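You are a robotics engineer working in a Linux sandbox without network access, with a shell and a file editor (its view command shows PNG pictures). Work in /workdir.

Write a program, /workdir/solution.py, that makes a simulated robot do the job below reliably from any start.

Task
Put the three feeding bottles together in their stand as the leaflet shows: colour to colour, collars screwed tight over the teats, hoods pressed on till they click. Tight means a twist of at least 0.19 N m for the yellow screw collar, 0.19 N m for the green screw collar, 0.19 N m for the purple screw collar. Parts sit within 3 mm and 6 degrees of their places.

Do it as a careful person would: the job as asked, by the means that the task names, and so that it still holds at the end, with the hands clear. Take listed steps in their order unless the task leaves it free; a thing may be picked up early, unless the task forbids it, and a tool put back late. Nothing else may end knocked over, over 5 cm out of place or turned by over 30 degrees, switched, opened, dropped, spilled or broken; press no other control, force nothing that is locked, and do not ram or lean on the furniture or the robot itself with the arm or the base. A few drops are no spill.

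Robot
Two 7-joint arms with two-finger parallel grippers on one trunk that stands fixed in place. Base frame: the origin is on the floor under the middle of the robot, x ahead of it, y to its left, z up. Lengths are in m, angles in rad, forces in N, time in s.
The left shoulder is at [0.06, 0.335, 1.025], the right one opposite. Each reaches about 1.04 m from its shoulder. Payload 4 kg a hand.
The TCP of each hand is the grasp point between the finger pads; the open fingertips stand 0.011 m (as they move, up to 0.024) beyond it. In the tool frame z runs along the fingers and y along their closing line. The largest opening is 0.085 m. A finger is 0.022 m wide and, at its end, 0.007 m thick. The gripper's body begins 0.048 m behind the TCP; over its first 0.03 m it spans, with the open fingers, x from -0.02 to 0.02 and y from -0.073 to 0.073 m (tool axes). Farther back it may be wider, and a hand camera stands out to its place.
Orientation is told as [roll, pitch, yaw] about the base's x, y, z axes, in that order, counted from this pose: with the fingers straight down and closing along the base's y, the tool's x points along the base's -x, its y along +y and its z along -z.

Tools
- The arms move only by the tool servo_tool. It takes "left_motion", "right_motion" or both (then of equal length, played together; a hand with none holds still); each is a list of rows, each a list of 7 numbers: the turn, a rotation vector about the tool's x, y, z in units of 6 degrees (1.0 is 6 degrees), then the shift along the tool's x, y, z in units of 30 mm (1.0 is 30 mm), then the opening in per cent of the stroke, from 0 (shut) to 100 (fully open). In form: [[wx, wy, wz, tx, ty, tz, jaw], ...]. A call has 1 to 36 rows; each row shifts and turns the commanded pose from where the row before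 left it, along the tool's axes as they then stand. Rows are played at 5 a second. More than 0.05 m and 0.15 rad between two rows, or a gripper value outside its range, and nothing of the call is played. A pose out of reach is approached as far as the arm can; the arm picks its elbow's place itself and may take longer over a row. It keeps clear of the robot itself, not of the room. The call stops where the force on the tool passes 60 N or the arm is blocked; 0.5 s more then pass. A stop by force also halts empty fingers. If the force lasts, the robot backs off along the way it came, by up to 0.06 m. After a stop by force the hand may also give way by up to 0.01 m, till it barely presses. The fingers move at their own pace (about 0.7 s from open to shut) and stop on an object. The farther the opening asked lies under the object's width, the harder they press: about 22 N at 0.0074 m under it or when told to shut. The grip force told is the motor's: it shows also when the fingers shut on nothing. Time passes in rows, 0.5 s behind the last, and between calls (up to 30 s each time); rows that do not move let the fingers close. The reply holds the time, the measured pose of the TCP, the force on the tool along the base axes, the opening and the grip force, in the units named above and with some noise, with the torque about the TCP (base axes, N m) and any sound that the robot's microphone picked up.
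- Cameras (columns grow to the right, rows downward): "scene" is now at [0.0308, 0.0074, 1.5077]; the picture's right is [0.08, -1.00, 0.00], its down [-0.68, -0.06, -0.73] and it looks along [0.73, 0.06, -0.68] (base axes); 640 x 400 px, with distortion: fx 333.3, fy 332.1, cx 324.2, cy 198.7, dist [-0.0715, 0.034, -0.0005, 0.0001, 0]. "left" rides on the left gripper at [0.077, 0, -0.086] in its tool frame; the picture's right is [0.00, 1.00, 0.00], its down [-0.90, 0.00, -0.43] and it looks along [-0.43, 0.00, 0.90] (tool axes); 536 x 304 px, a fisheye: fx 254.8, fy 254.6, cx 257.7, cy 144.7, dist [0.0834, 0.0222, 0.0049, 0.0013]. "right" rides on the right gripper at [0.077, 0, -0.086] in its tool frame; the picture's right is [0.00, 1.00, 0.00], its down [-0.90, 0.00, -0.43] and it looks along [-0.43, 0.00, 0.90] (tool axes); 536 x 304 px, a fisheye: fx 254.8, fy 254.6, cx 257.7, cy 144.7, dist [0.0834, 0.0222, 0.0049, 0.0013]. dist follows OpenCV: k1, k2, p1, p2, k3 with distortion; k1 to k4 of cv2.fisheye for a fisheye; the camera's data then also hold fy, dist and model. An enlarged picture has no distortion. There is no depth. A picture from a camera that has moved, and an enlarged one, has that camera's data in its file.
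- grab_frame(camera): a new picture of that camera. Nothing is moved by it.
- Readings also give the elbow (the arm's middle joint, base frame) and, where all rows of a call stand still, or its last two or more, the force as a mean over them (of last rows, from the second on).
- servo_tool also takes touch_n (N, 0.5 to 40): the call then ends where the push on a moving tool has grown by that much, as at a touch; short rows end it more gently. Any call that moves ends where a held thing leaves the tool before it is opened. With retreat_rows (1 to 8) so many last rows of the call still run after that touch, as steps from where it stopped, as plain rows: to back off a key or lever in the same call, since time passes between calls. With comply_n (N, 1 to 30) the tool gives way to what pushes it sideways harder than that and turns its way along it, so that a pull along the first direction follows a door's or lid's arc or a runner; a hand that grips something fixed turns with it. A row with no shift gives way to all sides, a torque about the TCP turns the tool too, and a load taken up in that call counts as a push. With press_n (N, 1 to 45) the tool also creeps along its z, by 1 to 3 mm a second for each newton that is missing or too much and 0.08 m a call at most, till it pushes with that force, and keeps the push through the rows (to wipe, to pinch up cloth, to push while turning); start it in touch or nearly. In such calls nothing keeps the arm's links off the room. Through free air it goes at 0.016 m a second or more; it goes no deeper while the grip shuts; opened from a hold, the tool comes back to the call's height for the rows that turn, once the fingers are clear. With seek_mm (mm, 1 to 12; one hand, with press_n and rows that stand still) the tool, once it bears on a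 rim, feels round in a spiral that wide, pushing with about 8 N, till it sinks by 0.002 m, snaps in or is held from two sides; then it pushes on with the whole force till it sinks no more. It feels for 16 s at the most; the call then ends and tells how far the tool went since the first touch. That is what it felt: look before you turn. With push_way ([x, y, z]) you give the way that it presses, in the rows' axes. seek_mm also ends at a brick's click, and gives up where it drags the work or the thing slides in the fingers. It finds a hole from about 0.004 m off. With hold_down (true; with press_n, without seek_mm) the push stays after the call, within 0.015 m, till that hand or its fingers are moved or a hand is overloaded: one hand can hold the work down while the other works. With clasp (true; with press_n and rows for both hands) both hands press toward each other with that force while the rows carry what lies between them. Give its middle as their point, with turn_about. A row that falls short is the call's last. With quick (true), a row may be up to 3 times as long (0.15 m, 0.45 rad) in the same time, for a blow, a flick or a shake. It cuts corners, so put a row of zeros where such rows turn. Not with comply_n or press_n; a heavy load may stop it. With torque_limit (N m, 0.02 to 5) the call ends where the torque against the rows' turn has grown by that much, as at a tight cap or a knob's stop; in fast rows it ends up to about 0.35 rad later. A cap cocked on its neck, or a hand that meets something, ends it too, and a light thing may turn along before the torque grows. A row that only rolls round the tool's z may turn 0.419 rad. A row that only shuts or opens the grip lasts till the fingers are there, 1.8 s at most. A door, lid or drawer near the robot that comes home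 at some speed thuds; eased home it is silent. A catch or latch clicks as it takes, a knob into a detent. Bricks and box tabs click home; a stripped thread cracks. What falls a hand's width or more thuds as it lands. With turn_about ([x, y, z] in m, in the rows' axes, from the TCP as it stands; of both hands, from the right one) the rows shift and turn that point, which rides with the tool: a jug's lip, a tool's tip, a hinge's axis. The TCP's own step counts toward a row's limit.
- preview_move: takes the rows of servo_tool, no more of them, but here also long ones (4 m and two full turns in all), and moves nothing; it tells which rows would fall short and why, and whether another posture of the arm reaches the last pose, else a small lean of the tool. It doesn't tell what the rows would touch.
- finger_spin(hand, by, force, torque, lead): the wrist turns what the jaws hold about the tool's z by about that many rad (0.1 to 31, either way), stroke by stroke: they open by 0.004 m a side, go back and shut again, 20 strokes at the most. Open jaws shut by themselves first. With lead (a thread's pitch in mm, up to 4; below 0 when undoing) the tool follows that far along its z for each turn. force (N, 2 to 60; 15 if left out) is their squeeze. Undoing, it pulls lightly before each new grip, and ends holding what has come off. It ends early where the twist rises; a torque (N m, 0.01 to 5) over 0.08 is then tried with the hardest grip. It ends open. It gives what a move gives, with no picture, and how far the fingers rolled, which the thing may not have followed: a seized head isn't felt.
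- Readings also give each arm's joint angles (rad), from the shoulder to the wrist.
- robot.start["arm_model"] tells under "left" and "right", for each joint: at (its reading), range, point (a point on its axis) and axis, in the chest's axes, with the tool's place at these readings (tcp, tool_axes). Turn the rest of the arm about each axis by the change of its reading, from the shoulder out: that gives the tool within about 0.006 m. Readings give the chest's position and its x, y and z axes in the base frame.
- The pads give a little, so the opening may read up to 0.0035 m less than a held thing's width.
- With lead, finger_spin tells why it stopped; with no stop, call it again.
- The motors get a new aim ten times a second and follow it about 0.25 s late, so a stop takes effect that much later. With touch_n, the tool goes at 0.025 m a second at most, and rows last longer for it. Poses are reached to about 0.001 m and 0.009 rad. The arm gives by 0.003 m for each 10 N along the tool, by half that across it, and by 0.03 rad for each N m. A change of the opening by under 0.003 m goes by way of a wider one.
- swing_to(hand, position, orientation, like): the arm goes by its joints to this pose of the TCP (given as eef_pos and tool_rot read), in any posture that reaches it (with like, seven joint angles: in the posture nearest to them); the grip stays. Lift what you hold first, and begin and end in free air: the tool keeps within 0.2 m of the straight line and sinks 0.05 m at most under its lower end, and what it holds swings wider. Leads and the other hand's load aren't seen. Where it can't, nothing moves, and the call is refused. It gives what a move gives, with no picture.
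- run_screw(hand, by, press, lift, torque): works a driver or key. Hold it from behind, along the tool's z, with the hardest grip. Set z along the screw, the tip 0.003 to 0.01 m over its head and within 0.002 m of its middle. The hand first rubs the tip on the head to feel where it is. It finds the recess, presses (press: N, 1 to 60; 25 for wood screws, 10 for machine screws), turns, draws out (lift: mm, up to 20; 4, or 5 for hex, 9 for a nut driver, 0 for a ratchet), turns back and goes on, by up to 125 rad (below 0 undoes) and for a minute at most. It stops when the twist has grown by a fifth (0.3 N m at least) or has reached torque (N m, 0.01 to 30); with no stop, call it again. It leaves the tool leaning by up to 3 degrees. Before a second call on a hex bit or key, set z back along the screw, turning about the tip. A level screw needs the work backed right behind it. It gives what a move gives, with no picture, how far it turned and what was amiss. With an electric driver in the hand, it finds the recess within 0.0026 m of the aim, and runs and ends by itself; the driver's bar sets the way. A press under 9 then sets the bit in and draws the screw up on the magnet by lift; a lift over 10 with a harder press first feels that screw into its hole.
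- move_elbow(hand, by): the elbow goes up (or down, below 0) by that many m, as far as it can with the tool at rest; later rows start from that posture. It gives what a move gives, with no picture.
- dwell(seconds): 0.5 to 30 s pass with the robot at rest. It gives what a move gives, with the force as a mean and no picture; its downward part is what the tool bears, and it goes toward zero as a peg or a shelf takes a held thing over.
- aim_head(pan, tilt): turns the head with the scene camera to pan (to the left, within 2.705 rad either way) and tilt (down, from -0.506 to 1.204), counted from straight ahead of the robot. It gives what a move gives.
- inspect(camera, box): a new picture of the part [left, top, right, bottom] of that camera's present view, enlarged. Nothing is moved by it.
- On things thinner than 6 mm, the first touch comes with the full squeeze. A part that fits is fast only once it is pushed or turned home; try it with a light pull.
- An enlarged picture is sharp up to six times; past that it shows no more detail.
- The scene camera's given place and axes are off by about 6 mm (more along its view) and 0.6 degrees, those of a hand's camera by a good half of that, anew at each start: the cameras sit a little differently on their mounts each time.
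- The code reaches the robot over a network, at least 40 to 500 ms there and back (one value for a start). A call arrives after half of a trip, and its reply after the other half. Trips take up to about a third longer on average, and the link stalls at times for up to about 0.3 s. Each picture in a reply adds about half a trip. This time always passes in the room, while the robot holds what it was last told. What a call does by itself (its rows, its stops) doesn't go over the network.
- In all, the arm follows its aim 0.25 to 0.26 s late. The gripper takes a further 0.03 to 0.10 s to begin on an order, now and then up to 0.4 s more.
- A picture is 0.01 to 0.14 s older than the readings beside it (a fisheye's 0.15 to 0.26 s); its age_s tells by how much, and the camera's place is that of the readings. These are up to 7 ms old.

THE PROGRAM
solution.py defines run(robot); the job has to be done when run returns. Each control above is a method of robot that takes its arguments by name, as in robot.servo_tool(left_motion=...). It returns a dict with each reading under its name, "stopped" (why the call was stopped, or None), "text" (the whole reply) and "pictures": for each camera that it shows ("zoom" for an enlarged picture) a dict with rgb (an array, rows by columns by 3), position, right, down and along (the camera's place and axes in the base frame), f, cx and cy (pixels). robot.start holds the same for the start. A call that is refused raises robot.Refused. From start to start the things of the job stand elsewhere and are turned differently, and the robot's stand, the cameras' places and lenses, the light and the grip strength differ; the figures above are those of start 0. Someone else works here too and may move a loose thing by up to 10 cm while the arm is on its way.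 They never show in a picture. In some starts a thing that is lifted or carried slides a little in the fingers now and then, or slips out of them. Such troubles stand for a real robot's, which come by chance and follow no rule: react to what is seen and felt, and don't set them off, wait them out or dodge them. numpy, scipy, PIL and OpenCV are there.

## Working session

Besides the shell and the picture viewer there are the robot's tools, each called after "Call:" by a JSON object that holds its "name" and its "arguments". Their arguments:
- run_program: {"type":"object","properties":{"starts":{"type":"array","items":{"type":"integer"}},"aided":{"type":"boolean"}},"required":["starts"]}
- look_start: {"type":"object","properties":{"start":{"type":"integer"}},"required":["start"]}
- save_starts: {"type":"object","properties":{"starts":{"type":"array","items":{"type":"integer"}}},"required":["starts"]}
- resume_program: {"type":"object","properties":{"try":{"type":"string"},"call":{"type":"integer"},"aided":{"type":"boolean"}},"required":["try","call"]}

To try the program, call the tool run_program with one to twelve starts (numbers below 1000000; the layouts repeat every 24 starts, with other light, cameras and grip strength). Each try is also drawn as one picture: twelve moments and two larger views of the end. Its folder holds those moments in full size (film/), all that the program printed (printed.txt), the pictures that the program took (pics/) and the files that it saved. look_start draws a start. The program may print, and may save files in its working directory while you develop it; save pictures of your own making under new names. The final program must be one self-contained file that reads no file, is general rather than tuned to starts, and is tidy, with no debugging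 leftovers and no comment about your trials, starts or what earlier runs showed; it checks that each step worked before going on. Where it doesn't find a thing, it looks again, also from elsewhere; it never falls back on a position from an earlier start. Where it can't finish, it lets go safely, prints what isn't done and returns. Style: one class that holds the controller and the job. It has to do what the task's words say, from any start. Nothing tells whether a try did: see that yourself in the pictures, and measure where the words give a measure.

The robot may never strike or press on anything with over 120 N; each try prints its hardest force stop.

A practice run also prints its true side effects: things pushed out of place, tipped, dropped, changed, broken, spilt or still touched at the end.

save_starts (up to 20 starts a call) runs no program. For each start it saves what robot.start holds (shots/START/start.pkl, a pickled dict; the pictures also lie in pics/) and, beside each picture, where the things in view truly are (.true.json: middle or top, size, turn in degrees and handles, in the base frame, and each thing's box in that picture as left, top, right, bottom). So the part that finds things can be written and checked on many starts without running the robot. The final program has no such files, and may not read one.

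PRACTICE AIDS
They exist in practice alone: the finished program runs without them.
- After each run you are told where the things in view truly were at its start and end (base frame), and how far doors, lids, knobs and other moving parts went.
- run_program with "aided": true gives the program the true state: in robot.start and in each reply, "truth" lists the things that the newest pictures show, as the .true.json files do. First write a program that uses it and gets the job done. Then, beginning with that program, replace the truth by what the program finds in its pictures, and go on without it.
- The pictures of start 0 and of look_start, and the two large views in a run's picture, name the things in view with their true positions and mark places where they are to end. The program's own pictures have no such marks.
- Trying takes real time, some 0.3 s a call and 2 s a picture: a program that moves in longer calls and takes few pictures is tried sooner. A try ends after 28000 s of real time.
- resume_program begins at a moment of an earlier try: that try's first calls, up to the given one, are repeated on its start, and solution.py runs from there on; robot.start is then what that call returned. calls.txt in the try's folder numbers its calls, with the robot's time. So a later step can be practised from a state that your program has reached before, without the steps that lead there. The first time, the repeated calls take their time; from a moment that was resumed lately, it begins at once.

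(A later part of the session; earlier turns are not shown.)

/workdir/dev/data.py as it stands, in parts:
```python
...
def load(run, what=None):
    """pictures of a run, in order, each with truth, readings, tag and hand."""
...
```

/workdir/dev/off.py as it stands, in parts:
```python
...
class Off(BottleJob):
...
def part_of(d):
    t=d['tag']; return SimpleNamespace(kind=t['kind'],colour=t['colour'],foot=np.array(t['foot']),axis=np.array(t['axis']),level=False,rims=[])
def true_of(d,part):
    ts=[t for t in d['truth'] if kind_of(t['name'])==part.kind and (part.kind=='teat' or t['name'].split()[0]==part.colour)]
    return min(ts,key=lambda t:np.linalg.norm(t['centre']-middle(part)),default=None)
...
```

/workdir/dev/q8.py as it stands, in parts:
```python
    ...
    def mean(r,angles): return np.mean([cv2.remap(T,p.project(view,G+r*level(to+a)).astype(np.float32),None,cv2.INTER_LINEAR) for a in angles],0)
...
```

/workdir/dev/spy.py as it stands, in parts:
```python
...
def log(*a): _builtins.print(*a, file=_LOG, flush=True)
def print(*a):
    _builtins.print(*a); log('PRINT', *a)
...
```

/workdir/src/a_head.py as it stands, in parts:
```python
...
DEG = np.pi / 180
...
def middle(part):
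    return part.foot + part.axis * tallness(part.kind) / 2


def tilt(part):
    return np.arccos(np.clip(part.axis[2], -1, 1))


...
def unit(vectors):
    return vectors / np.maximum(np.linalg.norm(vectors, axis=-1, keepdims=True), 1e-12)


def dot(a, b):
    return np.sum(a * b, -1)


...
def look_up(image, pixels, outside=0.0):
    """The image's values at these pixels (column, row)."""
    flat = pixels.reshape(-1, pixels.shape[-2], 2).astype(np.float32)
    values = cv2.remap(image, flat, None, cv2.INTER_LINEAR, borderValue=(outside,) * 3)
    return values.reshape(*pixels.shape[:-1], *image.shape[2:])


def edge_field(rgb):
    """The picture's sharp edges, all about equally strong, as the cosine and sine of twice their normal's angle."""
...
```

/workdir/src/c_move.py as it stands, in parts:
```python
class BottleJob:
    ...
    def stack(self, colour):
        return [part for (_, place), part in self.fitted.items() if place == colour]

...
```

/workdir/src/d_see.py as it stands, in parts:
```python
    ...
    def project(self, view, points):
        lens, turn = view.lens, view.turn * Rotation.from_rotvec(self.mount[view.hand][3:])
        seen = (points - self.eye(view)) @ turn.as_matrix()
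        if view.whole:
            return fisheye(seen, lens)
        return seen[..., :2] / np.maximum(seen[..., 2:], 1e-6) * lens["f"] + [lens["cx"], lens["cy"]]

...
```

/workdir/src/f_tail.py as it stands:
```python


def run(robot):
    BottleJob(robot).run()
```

View /workdir/view/b.png

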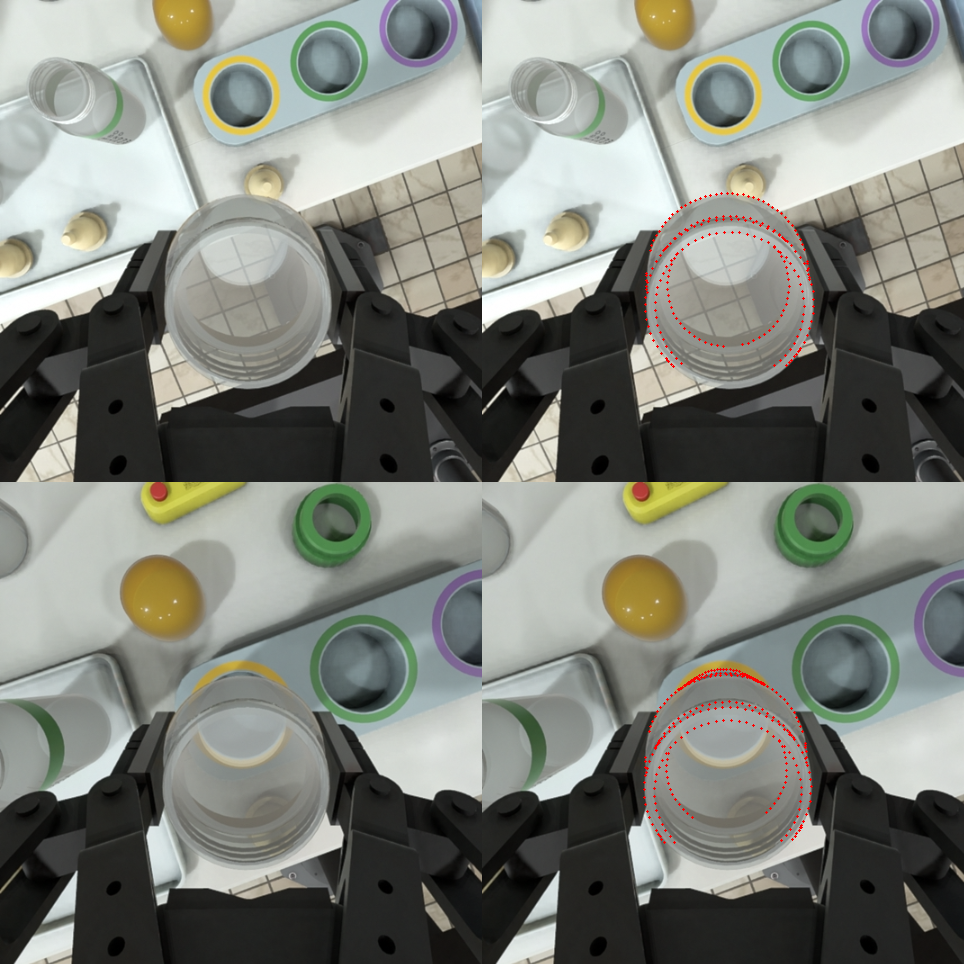

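```bash
cd /workdir && cat > /tmp/v2.py <<'E'
exec(open('/workdir/dev/off.py').read())
import pickle
runs=[os.path.basename(p) for p in sorted(glob.glob('/workdir/runs/026_*'))]
S=[]
for r in runs:
    L=open(f'/workdir/runs/{r}/log.txt').read()
    first={int(n) for n in re.findall(r'#(\d+) inspect[^\n]*\nNOTE GRIP \w+ FIRST',L)}
    hop={int(n) for n in re.findall(r'#(\d+) servo[^\n]*\nNOTE INSERT',L)}
    base=None
    for d in load(r,['GRIP']):
        j=Off(d); p=part_of(d)
        if d['n'] in first: base=((p.foot-j.view.tcp)@j.view.tool,p.axis@j.view.tool,d['n']); 
        if any(base[2]<h<d['n'] for h in hop): continue
        t=true_of(d,p); p.foot=j.view.tcp+j.view.tool@base[0]; p.axis=j.view.tool@base[1]
        if t is None or abs(t['tilt']-tilt(p)/DEG)>1.2 or np.linalg.norm(t['centre']-middle(p))>.0025: continue
        d['first']=d['n'] in first; d['part']=p; d['lean']=np.degrees(np.arctan2(base[1][0],-base[1][2])); del d['truth']; S.append(d)
pickle.dump(S,open('/tmp/grips.pkl','wb'))
import collections; print(collections.Counter((d['part'].kind,round(d['lean']/6)*6) for d in S))
R=np.arange(14,31,.25)/1e3; H=np.arange(-4,112,1)/1e3; out=[]
for lo,hi in ((-3,9),(9,15),(15,21),(21,50)):
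  M=np.zeros((len(H),len(R))); n=0
  for d in S:
    p=d['part']
    if p.kind!='bottle' or not lo<d['lean']<=hi: continue
    j=Off(d); F=cv2.GaussianBlur(edge_field(j.view.rgb),(0,0),1); a=np.linspace(0,2*np.pi,90,endpoint=False); u=unit(np.cross(p.axis,[1,0,0])); v=np.cross(p.axis,u)
    o=np.outer(np.cos(a),u)+np.outer(np.sin(a),v); P=p.foot+H[:,None,None,None]*p.axis+R[None,:,None,None]*o
    px=j.project(j.view,P); al=unit(np.roll(px,-1,2)-np.roll(px,1,2)); db=np.stack([al[...,1]**2-al[...,0]**2,-2*al[...,0]*al[...,1]],-1)
    M+=dot(look_up(F,px),db).mean(-1); n+=1
  M/=n; pk=np.argwhere((M==cv2.dilate(M,np.ones((5,5))))&(M>.12)); print(lo,hi,n,[(round(R[k]*1e3,1),int(H[i]*1e3),round(M[i,k],2)) for i,k in pk].__repr__().replace('np.float64',''))
  out.append(cv2.resize(np.uint8(np.clip(M[::-1]*500,0,255)),None,fx=3,fy=5,interpolation=cv2.INTER_NEAREST))
cv2.imwrite('/workdir/view/b.png',np.hstack(out))
E
python3 /tmp/v2.py
```

```text
Counter({('bottle', 24): 74, ('bottle', 18): 42, ('collar', 12): 40, ('teat', 6): 32, ('teat', 0): 30, ('hood', 30): 28, ('collar', 18): 27, ('teat', 12): 25, ('bottle', 12): 23, ('hood', 18): 22, ('teat', 30): 22, ('bottle', 6): 22, ('collar', 6): 21, ('hood', 24): 17, ('bottle', 0): 17, ('collar', 30): 17, ('teat', 18): 16, ('collar', 24): 16, ('collar', 0): 12, ('hood', 12): 9, ('teat', 24): 4, ('hood', 0): 3, ('hood', 6): 2})
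-3 9 39 [((28.0), 1, (0.21)), ((27.0), 60, (0.14)), ((28.5), 64, (0.24)), ((25.0), 68, (0.15)), ((30.8), 75, (0.15)), ((28.5), 77, (0.31)), ((30.8), 83, (0.13)), ((17.2), 92, (0.13)), ((16.2), 93, (0.13)), ((21.5), 97, (0.24)), ((20.2), 101, (0.19)), ((22.2), 104, (0.19)), ((18.0), 105, (0.18)), ((21.2), 105, (0.23)), ((19.5), 107, (0.17)), ((18.5), 108, (0.19)), ((20.5), 108, (0.2))]
9 15 23 [((27.8), -1, (0.2)), ((28.5), 64, (0.25)), ((26.2), 67, (0.2)), ((29.0), 68, (0.15)), ((24.5), 70, (0.13)), ((30.8), 74, (0.21)), ((28.5), 77, (0.3)), ((25.8), 80, (0.15)), ((15.8), 82, (0.13)), ((23.5), 83, (0.12)), ((22.8), 84, (0.12)), ((26.8), 85, (0.13)), ((30.5), 87, (0.21)), ((19.0), 90, (0.21)), ((17.8), 93, (0.18)), ((24.8), 93, (0.13)), ((21.5), 97, (0.27)), ((20.2), 101, (0.22)), ((18.2), 103, (0.19)), ((21.2), 105, (0.26)), ((19.8), 107, (0.21)), ((18.5), 108, (0.23)), ((20.5), 108, (0.24))]
15 21 42 [((27.8), 0, (0.22)), ((22.8), 14, (0.16)), ((30.8), 60, (0.16)), ((28.5), 64, (0.23)), ((27.2), 66, (0.2)), ((24.5), 71, (0.14)), ((28.2), 78, (0.24)), ((25.8), 80, (0.12)), ((30.0), 80, (0.17)), ((18.0), 82, (0.14)), ((16.5), 85, (0.13)), ((26.8), 85, (0.17)), ((29.2), 86, (0.18)), ((19.8), 89, (0.25)), ((18.5), 91, (0.27)), ((25.0), 92, (0.15)), ((20.8), 93, (0.19)), ((16.8), 94, (0.2)), ((19.2), 95, (0.18)), ((27.8), 95, (0.19)), ((21.5), 97, (0.24)), ((17.5), 98, (0.18)), ((20.0), 99, (0.22)), ((21.8), 104, (0.27)), ((18.8), 108, (0.24)), ((20.5), 108, (0.27))]
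21 50 74 [((26.2), 4, (0.21)), ((17.2), 35, (0.16)), ((14.5), 44, (0.15)), ((28.8), 63, (0.2)), ((27.0), 67, (0.16)), ((23.5), 75, (0.14)), ((28.5), 76, (0.24)), ((25.8), 81, (0.13)), ((20.2), 82, (0.17)), ((27.8), 83, (0.21)), ((20.5), 87, (0.19)), ((28.0), 88, (0.2)), ((19.0), 90, (0.22)), ((21.2), 91, (0.19)), ((26.0), 92, (0.17)), ((27.5), 94, (0.19)), ((19.2), 95, (0.16)), ((21.2), 97, (0.22)), ((19.8), 100, (0.2)), ((20.0), 104, (0.23)), ((21.8), 104, (0.27)), ((18.5), 108, (0.2)), ((20.5), 108, (0.27))]
```

View /workdir/view/b.png

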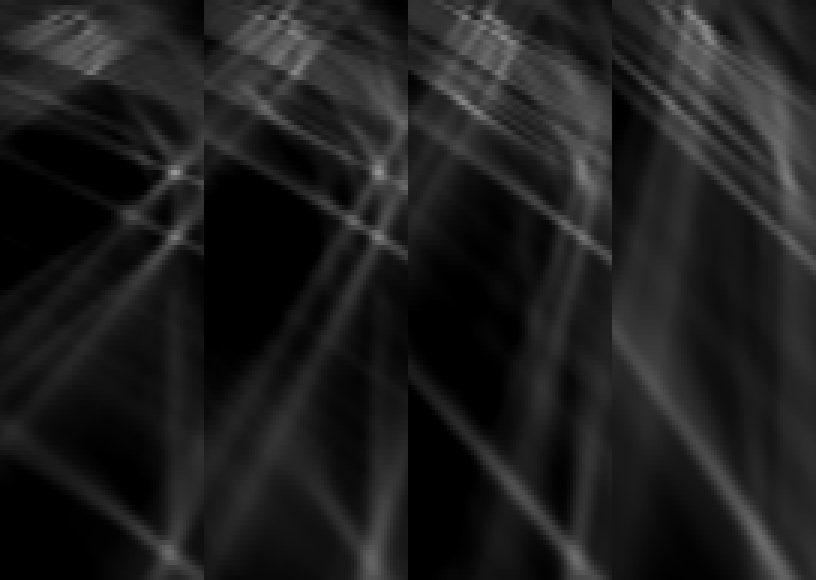

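```bash
cd /workdir; ls; wc -l src/*.py dev/*.py; cat build.sh; cat src/a_head.py
```

```text
__pycache__
build.sh
dev
layouts.py
mont.py
old
pics
runs
shots
showlog.py
solution.py
src
start0
view
   316 src/a_head.py
   324 src/c_move.py
   378 src/d_see.py
   358 src/e_job.py
     4 src/f_tail.py
    12 dev/L.py
    67 dev/aided.py
    21 dev/c1.py
    27 dev/c2.py
    42 dev/col.py
    57 dev/collect.py
    20 dev/data.py
    32 dev/drop.py
    12 dev/mk_mounts.py
    31 dev/off.py
    56 dev/p0.py
    55 dev/p1.py
    18 dev/p2.py
    83 dev/p3.py
    42 dev/p4.py
    16 dev/pics.py
    29 dev/plan1.py
    23 dev/plan2.py
     6 dev/prof.py
    10 dev/q1.py
    25 dev/q2.py
    30 dev/q3.py
    21 dev/q4.py
    11 dev/q5.py
    14 dev/q6.py
     9 dev/q7.py
    39 dev/q8.py
    19 dev/real.py
    11 dev/show.py
    13 dev/side.py
    41 dev/spy.py
    28 dev/stats.py
     4 dev/sub.py
     4 dev/survey.py
    44 dev/t1.py
    21 dev/t2.py
    19 dev/t3.py
    11 dev/t4.py
  2403 total
#!/bin/bash
cd /workdir
S="src/a_head.py src/c_move.py src/d_see.py src/e_job.py"
case $1 in
final) cat $S src/f_tail.py | grep -v '^ *self\.note(' > solution.py;;
dev) cat $S dev/spy.py dev/real.py $2 > solution.py;;
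esac
python3 -m py_compile solution.py && wc -l solution.py
"""Puts three feeding bottles together in their stand, guided by the two hand cameras.

A hand's pose is [x, y, z, heading, lean]: the fingers close along a level line, the camera is on the
side that the heading points to, and the lean tips the fingers from straight down toward that side.
"""
from itertools import product
from types import SimpleNamespace

import cv2
import numpy as np
from scipy.ndimage import map_coordinates
from scipy.optimize import least_squares
from scipy.spatial import ConvexHull
from scipy.spatial.transform import Rotation

DEG = np.pi / 180
UP = np.array([0.0, 0.0, 1.0])
HANDS = ("left", "right")
SIDE = {"left": 1, "right": -1}
OTHER = {"left": "right", "right": "left"}
COLOURS = ("yellow", "green", "purple")
KINDS = ("bottle", "teat", "collar", "hood")
HUES = {"yellow": 80 * DEG, "green": 155 * DEG, "purple": 306 * DEG, None: 73 * DEG}

SHOULDER = np.array([0.06, 0.335, 1.025])
UPPER_ARM, FOREARM, WRIST_TO_TCP = 0.4208, 0.3143, 0.3095
STROKE = 0.085
CAMERA = np.array([0.077, 0.0, -0.086])
CAMERA_AXES = Rotation.from_euler("zy", [90, -25.5], degrees=True).as_matrix()
TOOL_AT_ZERO = np.diag([-1.0, 1.0, -1.0])

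COUNTER_GUESS = 0.9
RING_SPACING, RING_HEIGHT, HOLE_FLOOR, TRAY_FLOOR, TRAY_RIM = 0.088, 0.0305, 0.008, 0.004, 0.012
TRAVEL_HEIGHT, PARK_HEIGHT = 0.22, 0.32
LEANS = np.arange(0, 49, 6) * DEG
THREAD_PITCH, COLLAR_HOME = 0.003, 0.0955
# A collar counts as tight once the twist has been over one of these values for so many small steps.
TIGHT_TWISTS = ((3, 0.275), (9, 0.225))

# bulk: (radius, top) of cylinders that enclose the part; width and opening: of the fingers when shut on it and
# when approaching; pads: the heights between which they hold it; seat: its foot over the bottle's when set on;
# entry: how far over its seat the fit gets close; patch: (radius, height) of a circle that has the part's colour.
PARTS = {
    "bottle": SimpleNamespace(bulk=[(0.028, 0.092), (0.022, 0.108)], width=0.056, opening=0.074,
                              pads=(0.054, 0.082), seat=0.0, entry=0.0225, patch=(0.028, 0.070)),
    "teat": SimpleNamespace(bulk=[(0.021, 0.007), (0.016, 0.028), (0.007, 0.044)], width=0.032, opening=0.050,
                            pads=(0.0085, 0.019), seat=0.104, entry=0.004, patch=(0.009, 0.014)),
    "collar": SimpleNamespace(bulk=[(0.028, 0.021)], width=0.056, opening=0.068,
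                              pads=(0.002, 0.013), seat=0.0995, entry=0.012, patch=(0.021, 0.019)),
    "hood": SimpleNamespace(bulk=[(0.028, 0.036), (0.018, 0.046)], width=0.056, opening=0.070,
                            pads=(0.005, 0.019), seat=0.109, entry=0.008, patch=(0.014, 0.024)),
}

# Half sections of the round things: radius and height in mm, and how that corner shows in a picture.
SMOOTH, CREASE, CLEAR = range(3)
SECTIONS = {
    "ring": [(36.3, 0, CLEAR), (30.55, 0, CLEAR)],
    "bottle": [(0, 0, SMOOTH), (28, 0, SMOOTH), (28.3, 63.8, CREASE), (28.3, 76.8, CREASE), (26.5, 84.5, SMOOTH),
               (20.5, 93, SMOOTH), (21.8, 98, CREASE), (21.5, 106, CLEAR), (20.5, 108, SMOOTH), (18.5, 108, CLEAR),
               (18.5, 91, SMOOTH), (24, 80, SMOOTH), (0, 80, SMOOTH)],
    "teat": [(0, 0, SMOOTH), (17, 0, SMOOTH), (17, 4, SMOOTH), (20.7, 4, SMOOTH), (20.9, 6.4, CREASE),
             (16.5, 7, SMOOTH), (16.3, 10, CREASE), (16.2, 18.2, SMOOTH), (14.1, 23.7, SMOOTH), (8, 30, SMOOTH),
             (5.7, 34, SMOOTH), (5.7, 38, SMOOTH), (6.4, 41.2, SMOOTH), (4, 44.2, CREASE), (0, 44.2, SMOOTH)],
    "collar": [(22, 0, SMOOTH), (27.9, 0, SMOOTH), (27.6, 14, CREASE), (25, 14, SMOOTH), (24.9, 19.3, CREASE),
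               (23.5, 21, CREASE), (17, 21, CREASE), (17, 16, SMOOTH), (22, 16, SMOOTH)],
    "hood": [(0, 0, SMOOTH), (28.2, 0, CLEAR), (28.1, 17.5, SMOOTH), (25.1, 33.2, SMOOTH), (22, 37.5, SMOOTH),
             (18, 41, SMOOTH), (13, 43.5, SMOOTH), (8, 45, SMOOTH), (0, 46, SMOOTH)],
}

# The rounds of a match: how much the edges are blurred, how many guesses are kept and how many each one begets.
MATCH_ROUNDS = ((0.0012, 24, 20), (0.0008, 24, 20), (0.0006, 12, 20), (0.0004, 6, 30), (0.0002, 2, 60),
                (0.0001, 1, 100), (0.00005, 1, 100))
POOR_MATCH, FAIR_MATCH, GOOD_MATCH = 0.17, 0.25, 0.31
MOST_TROUBLES = 16


def axes(heading, lean):
    """The tool's axes as columns; the angles may be arrays."""
    heading, lean = np.broadcast_arrays(heading, lean)
    ch, sh, cl, sl = np.cos(heading), np.sin(heading), np.cos(lean), np.sin(lean)
    rows = [[cl * ch, sh, sl * ch], [cl * sh, -ch, sl * sh], [sl, 0 * sl, -cl]]
    return np.moveaxis(np.array(rows), (0, 1), (-2, -1))


def level(heading):
    return np.stack([np.cos(heading), np.sin(heading), 0 * heading], -1)


def tallness(kind):
    return max(height for _, height, _ in SECTIONS[kind]) / 1000


def middle(part):
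    return part.foot + part.axis * tallness(part.kind) / 2


def tilt(part):
    return np.arccos(np.clip(part.axis[2], -1, 1))


def altered(thing, **changes):
    return SimpleNamespace(**{**vars(thing), **changes})


def named(part):
    return f"{part.colour} {part.kind}" if part.colour else part.kind


def cylinders(part):
    """Upright cylinders (x, y, radius, top) that enclose a part."""
    bulk = PARTS[part.kind].bulk
    if tilt(part) < 15 * DEG:
        return [[*part.foot[:2], radius, part.foot[2] + top] for radius, top in bulk]
    centres = part.foot + np.outer([0.15, 0.5, 0.85], part.axis * tallness(part.kind))
    return [[x, y, bulk[0][0], z + bulk[0][0] * np.sin(tilt(part))] for x, y, z in centres]


def apart(a, b):
    """The level distance between two points."""
    return np.linalg.norm((a - b)[..., :2], axis=-1)


def unit(vectors):
    return vectors / np.maximum(np.linalg.norm(vectors, axis=-1, keepdims=True), 1e-12)


def dot(a, b):
    return np.sum(a * b, -1)


def lifted(pose, by):
    return pose + np.array([0, 0, by, 0, 0])


def at_height(pose, z):
    pose = np.array(pose, float)
    pose[..., 2] = z
    return pose


def excess(value, limit, unit):
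    """A cost that grows once the value is over its limit."""
    return (np.maximum(value - limit, 0) / unit) ** 2


def fingertip(opening):
    """How far the fingertips stand beyond the TCP."""
    return np.interp(opening, [0, 0.032, 0.056, 0.072, STROKE], [0.024, 0.0232, 0.020, 0.016, 0.011])


def hand_boxes(opening):
    """Boxes (low corner, high corner) in the tool frame that enclose the hand."""
    gap, tip = opening / 2, fingertip(opening)
    link = 0.060 + 0.15 * opening
    finger = [((-0.011, gap, tip - 0.006), (0.011, gap + 0.007, tip)),
              ((-0.011, gap, tip - 0.040), (0.011, gap + 0.0135, tip - 0.006)),
              ((-0.015, gap, tip - 0.055), (0.015, gap + 0.031, tip - 0.040)),
              ((-0.019, 0.020, -0.085), (0.019, max(link, gap + 0.031), tip - 0.055))]
    mirrored = [((a[0], -b[1], a[2]), (b[0], -a[1], b[2])) for a, b in finger]
    rest = [((-0.019, -0.020, -0.100), (0.019, 0.020, -0.046)),
            ((-0.035, -0.035, -0.200), (0.035, 0.035, -0.097)),
            ((-0.054, -0.016, -0.116), (-0.030, 0.016, -0.079)),
            ((0.035, -0.006, -0.120), (0.068, 0.006, -0.100)),
            ((0.066, -0.012, -0.110), (0.094, 0.012, -0.079)),
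            ((0.035, -0.045, -0.162), (0.080, 0.045, -0.135)),
            ((-0.042, -0.042, -0.350), (0.042, 0.042, -0.200))]
    return np.array(finger + mirrored + rest)


def hand_points(opening):
    """Points on the edges of the hand's boxes, in the tool frame."""
    points = []
    for low, high in hand_boxes(opening):
        spacing = 0.015 if high[2] > -0.09 else 0.03
        ticks = [np.linspace(a, b, int((b - a) / spacing) + 2) for a, b in zip(low, high)]
        grid = np.array(list(product(*ticks)))
        points.append(grid[(np.isclose(grid, low) | np.isclose(grid, high)).sum(1) >= 2])
    return np.concatenate(points)


def placed(points, poses):
    """Tool-frame points in the base frame, for each pose."""
    return poses[..., None, :3] + points @ np.swapaxes(axes(poses[..., 3], poses[..., 4]), -1, -2)


def grasp_poses(foot, pads, width, heading, lean):
    """Poses that hold an upright round part with the pads' lowest corner at pads[0] above its foot."""
    heading, lean = np.broadcast_arrays(heading, lean)
    half, slope = (pads[1] - pads[0]) / 2, np.tan(np.maximum(lean, 1e-3))
    ahead = np.minimum(half / slope, 0.022 / np.cos(lean) - half * slope)
    corner = foot + pads[0] * UP - level(heading) * ((ahead - half * slope) / 2)[..., None]
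    tcp = corner - axes(heading, lean) @ np.array([-0.011, 0, fingertip(width)])
    return np.concatenate([tcp, heading[..., None], lean[..., None]], -1)


def bearing(hand, point):
    return np.arctan2(point[1] - SIDE[hand] * SHOULDER[1], point[0] - SHOULDER[0])


def posture(hand, poses, flipped=False):
    """Joint angles with the elbow up (the wrist bent the other way if flipped), and the wrist from the shoulder."""
    mirror = np.array([1, SIDE[hand], 1])
    tool = axes(poses[..., 3], poses[..., 4])
    x, z = tool[..., 0] * mirror, tool[..., 2] * mirror
    wrist = poses[..., :3] * mirror - WRIST_TO_TCP * z - SHOULDER
    span, turn = np.linalg.norm(wrist, axis=-1), np.arctan2(wrist[..., 1], wrist[..., 0])
    elbow = np.arccos(np.clip((span ** 2 - UPPER_ARM ** 2 - FOREARM ** 2) / (2 * UPPER_ARM * FOREARM), -1, 1))
    rise = np.arcsin(wrist[..., 2] / span) + np.arctan2(FOREARM * np.sin(elbow), UPPER_ARM + FOREARM * np.cos(elbow))
    forearm = level(turn) * np.cos(rise - elbow)[..., None] + UP * np.sin(rise - elbow)[..., None]
    across = level(turn + np.pi / 2)
    under = np.cross(across, forearm)
    sign = -1 if flipped else 1
    twist = np.arctan2(sign * dot(z, across), sign * dot(z, under))
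    hinge = across * np.cos(twist)[..., None] - under * np.sin(twist)[..., None]
    roll = np.arctan2(-dot(x, hinge), -dot(x, np.cross(hinge, z)))
    bend = sign * np.arccos(np.clip(dot(z, forearm), -1, 1))
    return np.stack([-turn, np.pi / 2 - rise, 0 * turn, elbow, twist, bend, roll], -1), wrist


def strain(hand, poses, flipped=False):
    """How awkward the poses are for the arm: 0 where they are easy, infinite where they are out of reach."""
    joints, wrist = posture(hand, poses, flipped)
    span, out = np.linalg.norm(wrist, axis=-1), np.hypot(wrist[..., 0], wrist[..., 1])
    twist, bend, roll = np.moveaxis(np.abs(joints[..., 4:]), -1, 0)
    cost = (excess(span, 0.69, 0.02) + excess(-out, -0.37, 0.1 if flipped else 0.035) + excess(-bend, -0.6, 0.2) + excess(bend, 1.85, 0.1)
            + excess(twist, 1.2, 0.5) + excess(roll, 1.6, 0.5))
    able = (span < 0.725) & (span > 0.27) & (bend > 0.25) & (bend < 1.98) & (twist < 2.3) & (roll < 2.5)
    return np.where(able, cost, np.inf)


def raised(hand, poses, z):
    """The poses at that height, leaning as much more as the arm needs to reach them."""
    poses = np.repeat(np.array(poses, float)[None], 13, 0)
    more = np.arange(13).reshape(-1, *[1] * (poses.ndim - 2))
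    poses[..., 2] = z
    poses[..., 4] += 3 * DEG * more
    best = np.argmin(np.minimum(strain(hand, poses), 1e3) + 0.5 * more, 0)
    return np.take_along_axis(poses, best[None, ..., None], 0)[0]


def fisheye(seen, lens):
    """The pixels at which points, given in the camera's axes, appear in its whole view."""
    out = np.maximum(np.hypot(seen[..., 0], seen[..., 1]), 1e-9)
    angle = np.arctan2(out, seen[..., 2])
    radius = angle * np.polyval([*lens["dist"][::-1], 1], angle ** 2)
    return seen[..., :2] * (radius / out)[..., None] * [lens["f"], lens["fy"]] + [lens["cx"], lens["cy"]]


def chroma(rgb, colour):
    """How strongly white-balanced pixels have this colour's hue, and how far they are off it."""
    red, green, blue = np.moveaxis(np.log(rgb + 0.04), -1, 0)
    a, b, hue = red - green, (red + green) / 2 - blue, HUES[colour]
    return a * np.cos(hue) + b * np.sin(hue), b * np.cos(hue) - a * np.sin(hue)


def tint(rgb, colour):
    """How much the pixels look like this colour; the teats, which have none, are a pale yellow."""
    strength, off = chroma(rgb, colour)
    like = strength - 1.5 * np.abs(off)
    return np.nan_to_num(like if colour else np.minimum(like, 0.75 - 1.5 * like)).astype(np.float32)


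def look_up(image, pixels, outside=0.0):
    """The image's values at these pixels (column, row)."""
    flat = pixels.reshape(-1, pixels.shape[-2], 2).astype(np.float32)
    values = cv2.remap(image, flat, None, cv2.INTER_LINEAR, borderValue=(outside,) * 3)
    return values.reshape(*pixels.shape[:-1], *image.shape[2:])


def edge_field(rgb):
    """The picture's sharp edges, all about equally strong, as the cosine and sine of twice their normal's angle."""
    mix = np.array([[1 / 3, 1 / 3, 1 / 3], [1, -1, 0], [0.6, 0.6, -1.2]], np.float32)
    down, right = np.gradient(cv2.GaussianBlur(np.sqrt(rgb + 0.02) @ mix.T, (0, 0), 1.0), axis=(0, 1))
    slope = np.sqrt(np.sum(right ** 2 + down ** 2, -1)) + 1e-6
    ridge = np.maximum(slope - cv2.GaussianBlur(slope, (0, 0), 2.5), 0)
    weight = ridge / (cv2.dilate(ridge, np.ones((5, 5))) + 0.003) / slope ** 2
    return np.stack([np.sum(right ** 2 - down ** 2, -1), 2 * dot(right, down)], -1) * weight[..., None]


def outline(kind, foot, axis, eye):
    """Points on the edges that an eye sees of a round thing, and the directions of these edges."""
    corners, shows = np.array(SECTIONS[kind])[:, :2] / 1000, np.array(SECTIONS[kind])[:, 2]
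    eye_up = (eye - foot) @ axis
    toward = unit(eye - foot - eye_up * axis + 1e-9 * level(0.3))
    eye_out = (eye - foot) @ toward
    sides = np.roll(corners, -1, 0) - corners
    normals = unit(sides[:, ::-1] * [1, -1])
    edges = []
    for k, (radius, height) in enumerate(corners):
        angles = np.linspace(0, 2 * np.pi, int(radius / 0.0003), endpoint=False)
        before, after = normals[[k - 1, k]] @ [eye_out * np.cos(angles) - radius, eye_up - height + 0 * angles] > 0
        convex = normals[k - 1] @ sides[k] < 0
        angles = angles[[(before != after) & convex, before | after, angles >= 0][int(shows[k])]]
        edges += [(radius * out + height * UP, np.cross(UP, out), shows[k] == CLEAR) for out in level(angles)]
        grazing = normals[k] @ [radius, height - eye_up] / max(normals[k, 0] * eye_out, 1e-9)
        if abs(grazing) < 1 and normals[k, 0] > 0:
            count = int(np.linalg.norm(sides[k]) / 0.002) + 1
            for out, part in product(level(np.arccos(grazing) * np.array([1, -1])), (np.arange(count) + 0.5) / count):
                side = sides[k, 0] * out + sides[k, 1] * UP
                edges.append((radius * out + height * UP + part * side, unit(side), False))
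    points, directions, clear = map(np.array, zip(*edges))
    solid = cv2.fillPoly(np.zeros((480, 160), np.uint8), [np.round(corners * 4000).astype(np.int32)], 1)
    rays = points[:, None] + unit([eye_out, 0, eye_up] - points)[:, None] * np.arange(0.001, 0.1, 0.001)[:, None]
    inside = map_coordinates(cv2.erode(solid, np.ones((5, 5))), [rays[..., 2] * 4000, apart(rays, 0) * 4000], order=0)
    seen = clear | ~inside.any(1)
    frame = np.array([toward, np.cross(axis, toward), axis])
    return foot + points[seen] @ frame, directions[seen] @ frame


def freedom(shifts, turns=()):
    """The ways in which a thing may be out of place, each by its likely size: rows of shift and rotation vector."""
    return np.array([[*shift, 0, 0, 0] for shift in shifts] + [[0, 0, 0, *turn] for turn in turns])


def stand_rings(x, y, z, heading):
    return np.array([x, y, z]) + np.outer([-1, 0, 1], RING_SPACING * level(heading))
```

```bash
cd /workdir; cat src/c_move.py
```

```text
class BottleJob:
    """The controller of both arms, and the job."""

    def __init__(self, robot):
        self.robot = robot
        self.state = robot.start
        self.jaw = {hand: STROKE for hand in HANDS}
        self.mount = {hand: np.zeros(6) for hand in HANDS}
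        self.midway = {hand: [0.0] for hand in HANDS}
        self.white = {hand: np.full(3, 200.0) for hand in HANDS}
        self.parked = set()
        self.table = COUNTER_GUESS
        self.rings = {}
        self.calibrated = False
        self.parts = []
        self.vacated = []
        self.last_seen = None
        self.searches = 0
        self.fitted = {}
        self.tight = set()
        self.held = None
        self.clicked = False
        self.troubles = 0

    @staticmethod
    def require(condition, trouble):
        if not condition:
            raise RuntimeError(trouble)

    # ------------------------------------------------------------------ motion

    def command(self, control, **arguments):
        """Gives a motion command, listens for a click and notices if the held part is lost."""
        self.state = control(**arguments)
        self.clicked |= "snap" in self.state["text"]
        held = self.held
        if held and ("left the tool" in (self.state["stopped"] or "")
                     or self.state[held.hand + "_opening"] < PARTS[held.part.kind].width / 4):
            held.part.foot, self.held = self.held_part().foot, None
            self.forget(held.part)
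            raise RuntimeError(f"the {named(held.part)} slipped out of the fingers")

    def frame(self, hand):
        turn = Rotation.from_euler("xyz", self.state[hand + "_tool_rot"]).as_matrix()
        return np.array(self.state[hand + "_eef_pos"]), turn @ TOOL_AT_ZERO

    def pose(self, hand):
        tcp, tool = self.frame(hand)
        heading = np.arctan2(tool[0, 1], -tool[1, 1])
        if abs(heading) > 2.4 and heading * SIDE[hand] * self.state[hand + "_joint angles"][6] > 0:
            heading -= 2 * np.pi * np.sign(heading)
        return np.array([*tcp, heading, np.arctan2(tool[2, 0], -tool[2, 2])])

    def centred(self, hand, poses):
        """The poses with the point that the camera has seen midway between the fingers in the TCP's place."""
        poses = np.array(poses)
        poses[..., :3] -= axes(poses[..., 3], poses[..., 4])[..., 1] * np.median(self.midway[hand])
        return poses

    def rows(self, hand, poses, rest):
        """The servo rows that lead from the measured pose through these poses and then stand still."""
        tcp, tool = self.frame(hand)
        rows = []
        for pose in poses:
            turned = axes(*pose[3:])
            turn = Rotation.from_matrix(tool.T @ turned).as_rotvec()
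            rows.append([*turn / (6 * DEG), *tool.T @ (pose[:3] - tcp) / 0.03])
            tcp, tool = pose[:3], turned
        return [[*map(float, row), 100 * self.jaw[hand] / STROKE] for row in rows + [[0] * 6] * rest]

    def play(self, hand, poses, rest=0, **options):
        """Takes the hand through closely spaced poses; tells whether it got there unhindered."""
        self.parked.discard(hand)
        size = 36 - rest
        for i in range(0, max(len(poses), 1), size):
            rows = self.rows(hand, poses[i:i + size], rest if i + size >= len(poses) else 0)
            self.command(self.robot.servo_tool, **{hand + "_motion": rows}, **options)
            if self.state["stopped"] or "out of reach" in self.state["text"]:
                return False
        return True

    def move(self, hand, *goals, step=0.044, rest=0, **options):
        """Takes the hand in straight lines from goal to goal, gently if it carries something."""
        poses, turn = [self.pose(hand)], 0.13
        if self.held and self.held.hand == hand:
            step, turn = min(step, 0.012), 0.07
        for goal in goals:
            change = goal - poses[-1]
            count = int(max(np.linalg.norm(change[:3]) / step, np.hypot(*change[3:]) / turn)) + 1
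            poses.extend(np.linspace(poses[-1], goal, count + 1)[1:])
        return self.play(hand, poses[1:], rest, **options)

    def go(self, hand, *goals, **options):
        """A move through free air, which has to arrive."""
        self.move(hand, *goals, **options)
        self.require(not self.state["stopped"], f"the {hand} hand was stopped on its way")
        miss = self.pose(hand) - goals[-1]
        self.require(np.linalg.norm(miss[:3]) < 0.012 and np.abs(miss[3:]).max() < 0.05,
                     f"the {hand} hand did not get where it was sent")

    def set_jaw(self, hand, opening):
        self.jaw[hand] = opening
        self.play(hand, [], rest=1)
        return self.state[hand + "_opening"]

    def swing(self, hand, pose, flipped=False):
        """Brings the arm by its joints into the elbow-up posture for this pose."""
        turn = Rotation.from_matrix(axes(*pose[3:]) @ TOOL_AT_ZERO).as_euler("xyz")
        self.parked.discard(hand)
        try:
            self.command(self.robot.swing_to, hand=hand, position=pose[:3].tolist(), orientation=turn.tolist(),
                         like=posture(hand, pose, flipped)[0].tolist())
        except self.robot.Refused:
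            self.go(hand, pose)

    def hub(self, hand):
        return np.array([0.48, SIDE[hand] * 0.33, self.table + PARK_HEIGHT - 0.02, 0, 5 * DEG])

    def level_hub(self, hand):
        return np.array([0.62, SIDE[hand] * 0.25, self.table + PARK_HEIGHT - 0.03, -SIDE[hand] * 12 * DEG, 76 * DEG])

    def climb(self, hand, pose, height=TRAVEL_HEIGHT):
        """Poses straight above the given one, up to that height over the table."""
        top = self.table + height
        return [raised(hand, pose, z) for z in (pose[2] + 0.05, pose[2] + 0.10) if z < top - 0.02] + (
            [raised(hand, pose, top)] if pose[2] < top - 0.005 else [])

    def park(self, hand):
        if hand in self.parked:
            return
        aside = np.array([0.34, SIDE[hand] * 0.63, self.table + PARK_HEIGHT, SIDE[hand] * 30 * DEG, 0])
        self.straighten(hand)
        self.go(hand, *self.climb(hand, self.pose(hand)), self.hub(hand), aside)
        self.parked.add(hand)

    def straighten(self, hand):
        """Brings the arm back to its usual posture if the shoulder or the wrist has wound itself up."""
        joints = self.state[hand + "_joint angles"]
        if abs(joints[2]) > 1.2 or abs(joints[4]) > 2.4 or joints[5] < 0:
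            self.go(hand, *self.climb(hand, self.pose(hand)), self.hub(hand))
            self.swing(hand, self.hub(hand))

    def travel(self, hand, goal, height=TRAVEL_HEIGHT, **options):
        """Takes the hand to the goal over the top of everything, with the other hand out of the way."""
        self.park(OTHER[hand])
        self.straighten(hand)
        way = [self.hub(hand)] if hand in self.parked else self.climb(hand, self.pose(hand), height)
        self.go(hand, *way, *self.climb(hand, goal, height)[::-1], goal, **options)

    def home_in(self, hand, goal, point, drops):
        """Comes down on the goal in steps, each correcting where the given tool-frame point stands.

        The arm wanders a little with every move, so small sideways misses are averaged rather than chased.
        """
        aim = goal[:3] + axes(*goal[3:]) @ point
        for count, drop in enumerate(drops):
            tcp, tool = self.frame(hand)
            miss = aim + drop * UP - (tcp + tool @ point)
            if np.linalg.norm(miss[:2]) < 0.0015:
                miss[:2] /= count + 2
            if np.linalg.norm(miss) > 0.0005 and not self.shift(hand, miss, rest=1, touch_n=4):
                return False
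        return True

    def shift(self, hand, by, step=0.01, rest=0, **options):
        """Moves the hand in a straight line, without turning it; tells whether it got there unhindered."""
        count = int(np.linalg.norm(by) / step) + 1
        jaw = 100 * self.jaw[hand] / STROKE
        row = [0, 0, 0, *map(float, self.frame(hand)[1].T @ by / count / 0.03), jaw]
        self.command(self.robot.servo_tool, **{hand + "_motion": [row] * count + [[0] * 6 + [jaw]] * rest}, **options)
        return not self.state["stopped"] and "out of reach" not in self.state["text"]

    # ---------------------------------------------------------------- planning

    def obstacles(self, but=()):
        """The stand and the parts as upright cylinders: x, y, radius, top."""
        ends = self.rings[COLOURS[0]], self.rings[COLOURS[-1]]
        found = [[*centre[:2], 0.045, centre[2]] for centre in np.linspace(*ends, 7)]
        for part in self.parts:
            if not any(part is other for other in but):
                found += cylinders(part)
        return np.array(found)

    def clearance(self, points, obstacles):
        """The least distance from each set of points to the obstacles."""
        least = np.full(points.shape[:-2], 1.0)
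        low, high = points.reshape(-1, 3).min(0), points.reshape(-1, 3).max(0)
        for x, y, radius, top in obstacles:
            if (low[:2] - 0.08 < [x, y]).all() and (high[:2] + 0.08 > [x, y]).all():
                out = np.hypot(points[..., 0] - x, points[..., 1] - y) - radius
                over = points[..., 2] - top
                gap = np.hypot(np.maximum(out, 0), np.maximum(over, 0)) + np.minimum(np.maximum(out, over), 0)
                least = np.minimum(least, gap.min(-1))
        return least

    def overhang(self, points):
        """A cost for reaching out beyond the places of the job's things, where unknown things may stand."""
        places = [part.foot[:2] for part in self.parts] + [place[:2] for place in self.vacated]
        places += [(ring + 0.07 * way)[:2] for ring in self.rings.values() for way in level(np.arange(8) * np.pi / 4)]
        hull = ConvexHull(places + [(0, -0.9), (0, 0.9), (0.38, -0.7), (0.38, 0.7)]).equations
        beyond = (points[..., :2] @ hull[:, :2].T + hull[:, 2]).max(-1)
        allowed = np.interp(points[..., 2] - self.table, [0.16, 0.18, 0.28, 0.30], [0.025, 0.05, 0.05, 0.13])
        return excess(beyond - allowed, 0, 0.02).max(-1)

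    def crowding(self, poses, opening, but=()):
        """A cost for how near the hand comes to things in these poses; infinite where it would touch them."""
        points = placed(hand_points(opening), poses)
        gap = self.clearance(points, self.obstacles(but))
        return np.where(gap > 0.002, excess(-gap, -0.016, 0.005) + self.overhang(points), np.inf)

    def parts_at(self, place):
        return [part for part in self.parts if apart(part.foot, place) < 0.02]

    def stack(self, colour):
        return [part for (_, place), part in self.fitted.items() if place == colour]

    def grasps(self, hand, kind, foot, straight, but, rims=()):
        """For each lean, the best pose to hold such a part standing at this foot, and its cost.

        The hand has to be able to rise from there by the given distance without leaning further.
        """
        shape = PARTS[kind]
        headings = bearing(hand, foot) + np.arange(-130, 131, 10) * DEG
        poses = grasp_poses(foot, shape.pads, shape.width, headings, LEANS[:, None])
        above = [raised(hand, poses, z) for z in (poses[..., 2] + 0.05, poses[..., 2] + 0.10, self.table + TRAVEL_HEIGHT)]
        cost = np.max([strain(hand, way) for way in (poses, lifted(poses, straight), *above)], 0)
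        cost += 0.1 * (headings - bearing(hand, foot)) ** 2
        for direction, distance, weight in rims:
            askew = headings - direction
            reach = (shape.opening / 2 + 0.007) * np.abs(np.sin(askew)) + 0.013 * np.abs(np.cos(askew))
            cost += weight * np.clip((reach - distance + 0.006) / 0.008, 0, 1.5)
        cost += ((above[-1][..., 4] - poses[..., 4]) / (15 * DEG)) ** 2
        able = np.isfinite(cost)
        if able.any():
            cost[able] += np.max([self.crowding(way[able], shape.opening, but) for way in (poses, *above[:2])], 0)
        best = cost.argmin(1)
        return poses[np.arange(len(LEANS)), best], cost.min(1)

    def plan_carry(self, part, goal, below, hands=HANDS):
        """The hand and the two poses, of equal lean, that take a part to the goal most easily."""
        plans = []
        for hand in hands:
            picks, pick_cost = self.grasps(hand, part.kind, part.foot, 0.02, self.parts_at(part.foot), part.rims)
            puts, put_cost = self.grasps(hand, part.kind, goal, 0.05, [part, *below])
            between = np.linspace(*raised(hand, [picks, puts], self.table + TRAVEL_HEIGHT), 5)
            cost = pick_cost + put_cost + 0.5 * strain(hand, between).max(0) + (LEANS / (25 * DEG)) ** 2
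            best = cost.argmin()
            plans.append(SimpleNamespace(hand=hand, pick=picks[best], put=puts[best], cost=cost[best]))
        return min(plans, key=lambda plan: plan.cost)

    def plan_view(self, hand, target, height, slants, tilts, like):
        """A pose at that height, near the given one, from which the camera sees the target.

        The line of sight is to slant from the vertical by an angle within slants, and to pass the tool's z
        on the fingers' side by an angle within tilts.
        """
        headings = bearing(hand, target) + np.arange(-120, 121, 10) * DEG
        grid = np.array(list(product(headings, np.arange(0, 51, 5) * DEG, np.linspace(*tilts, 5) * DEG)))
        slant = grid[:, 1] - grid[:, 2]
        wanted = (np.abs(slant) >= slants[0] * DEG - 1e-6) & (np.abs(slant) <= slants[1] * DEG + 1e-6)
        (heading, lean, _), slant = grid[wanted].T, slant[wanted]
        offset = axes(heading, lean) @ CAMERA
        drop = self.table + height + offset[:, 2] - target[2]
        camera = target + UP * drop[:, None] - level(heading) * (drop * np.tan(slant))[:, None]
        poses = np.column_stack([camera - offset, heading, lean])
        cost = strain(hand, poses) + 0.5 * np.sum((poses[:, 3:] - like[3:]) ** 2, 1)
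        cost += self.overhang(placed(hand_points(STROKE)[::3], poses))
        others = self.obstacles(self.parts_at(target))
        sight = target + np.linspace(0.1, 0.6, 11)[:, None] * (camera - target)[:, None]
        cost += excess(-self.clearance(sight, others[others[:, 3] > target[2] + 0.02].reshape(-1, 4)), -0.04, 0.01)
        return poses[cost.argmin()], cost.min()

    def plan_twist(self, colour):
        """Which hand holds the bottle from the side, and between which poses the other one turns the collar."""
        bottle, collar = self.fitted["bottle", colour], self.fitted["collar", colour]
        stack, shape, plans = self.stack(colour), PARTS["collar"], []
        for hand in HANDS:
            headings = bearing(hand, collar.foot) + np.arange(-130, 131, 5) * DEG
            leans = np.array([0, 5, 10, 15, 20, 27, 34]) * DEG
            turns = grasp_poses(collar.foot, (0.0, 0.013), shape.width, headings, leans[:, None])
            cost = np.maximum(strain(hand, turns), strain(hand, lifted(turns, 0.01)))
            overhead = np.minimum(strain(hand, at_height(turns, self.table + TRAVEL_HEIGHT)), 1e3)
            able = np.isfinite(cost)
            if not able.any():
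                continue
            cost[able] += self.crowding(turns[able], shape.opening, stack)
            points = hand_points(shape.opening)
            points[points[:, 0] > 0.06, 2] += 0.015
            points = placed(points, turns[able])
            for hold in self.holds(OTHER[hand], bottle, stack):
                total = cost.copy()
                gap = self.gap_to_hand(points, hold.pose)
                total[able] += np.where(gap > 0.006, excess(-gap, -0.016, 0.005), np.inf)
                for steps in (20, 18, 16, 14, 12, 10, 8, 6):
                    worst = np.lib.stride_tricks.sliding_window_view(total, steps + 1, axis=1).max(-1)
                    worst += (leans[:, None] / (15 * DEG)) ** 2
                    i, k = np.unravel_index(worst.argmin(), worst.shape)
                    entry = k + np.argmin((total[i] + overhead[i])[k:k + steps + 1])
                    plans.append(SimpleNamespace(hand=hand, hold=hold, headings=(headings[k + steps], headings[k]),
                                                 entry=headings[entry], lean=leans[i],
                                                 cost=worst[i, k] + hold.cost + 60 / steps))
        return min(plans, key=lambda plan: plan.cost, default=SimpleNamespace(cost=np.inf))

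    def holds(self, hand, bottle, stack):
        """The best few ways for this hand to hold the bottle from the side."""
        heading, lean = np.array(list(product(np.arange(-90, 91, 6) * DEG, np.array([68, 73, 78]) * DEG))).T
        along = axes(heading, lean)[:, :, 2]
        poses = np.column_stack([bottle.foot + 0.062 * UP - 0.008 * along, heading, lean])
        backs = poses - np.column_stack([0.07 * along, 0 * along[:, :2]])
        crowding = np.maximum(self.crowding(poses, PARTS["collar"].opening, stack),
                              self.crowding(backs, PARTS["collar"].opening, stack))
        cost = crowding + 0.3 * np.maximum(strain(hand, poses, True), strain(hand, lifted(backs, 0.1), True))
        cost += excess(SIDE[hand] * heading, 0.2, 0.2) + heading ** 2
        return [SimpleNamespace(pose=poses[i], back=backs[i], cost=cost[i])
                for i in np.argsort(cost)[:12] if np.isfinite(cost[i])]

    def gap_to_hand(self, points, pose):
        """The least distance from each set of points to the hand that holds a bottle, its fingers left out."""
        local = (points - pose[:3]) @ axes(*pose[3:])
        boxes = hand_boxes(PARTS["bottle"].width)[8:]
        return np.min([np.linalg.norm(np.maximum(np.maximum(low - local, local - high), 0), axis=-1).min(-1)
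                       for low, high in boxes], 0)
```

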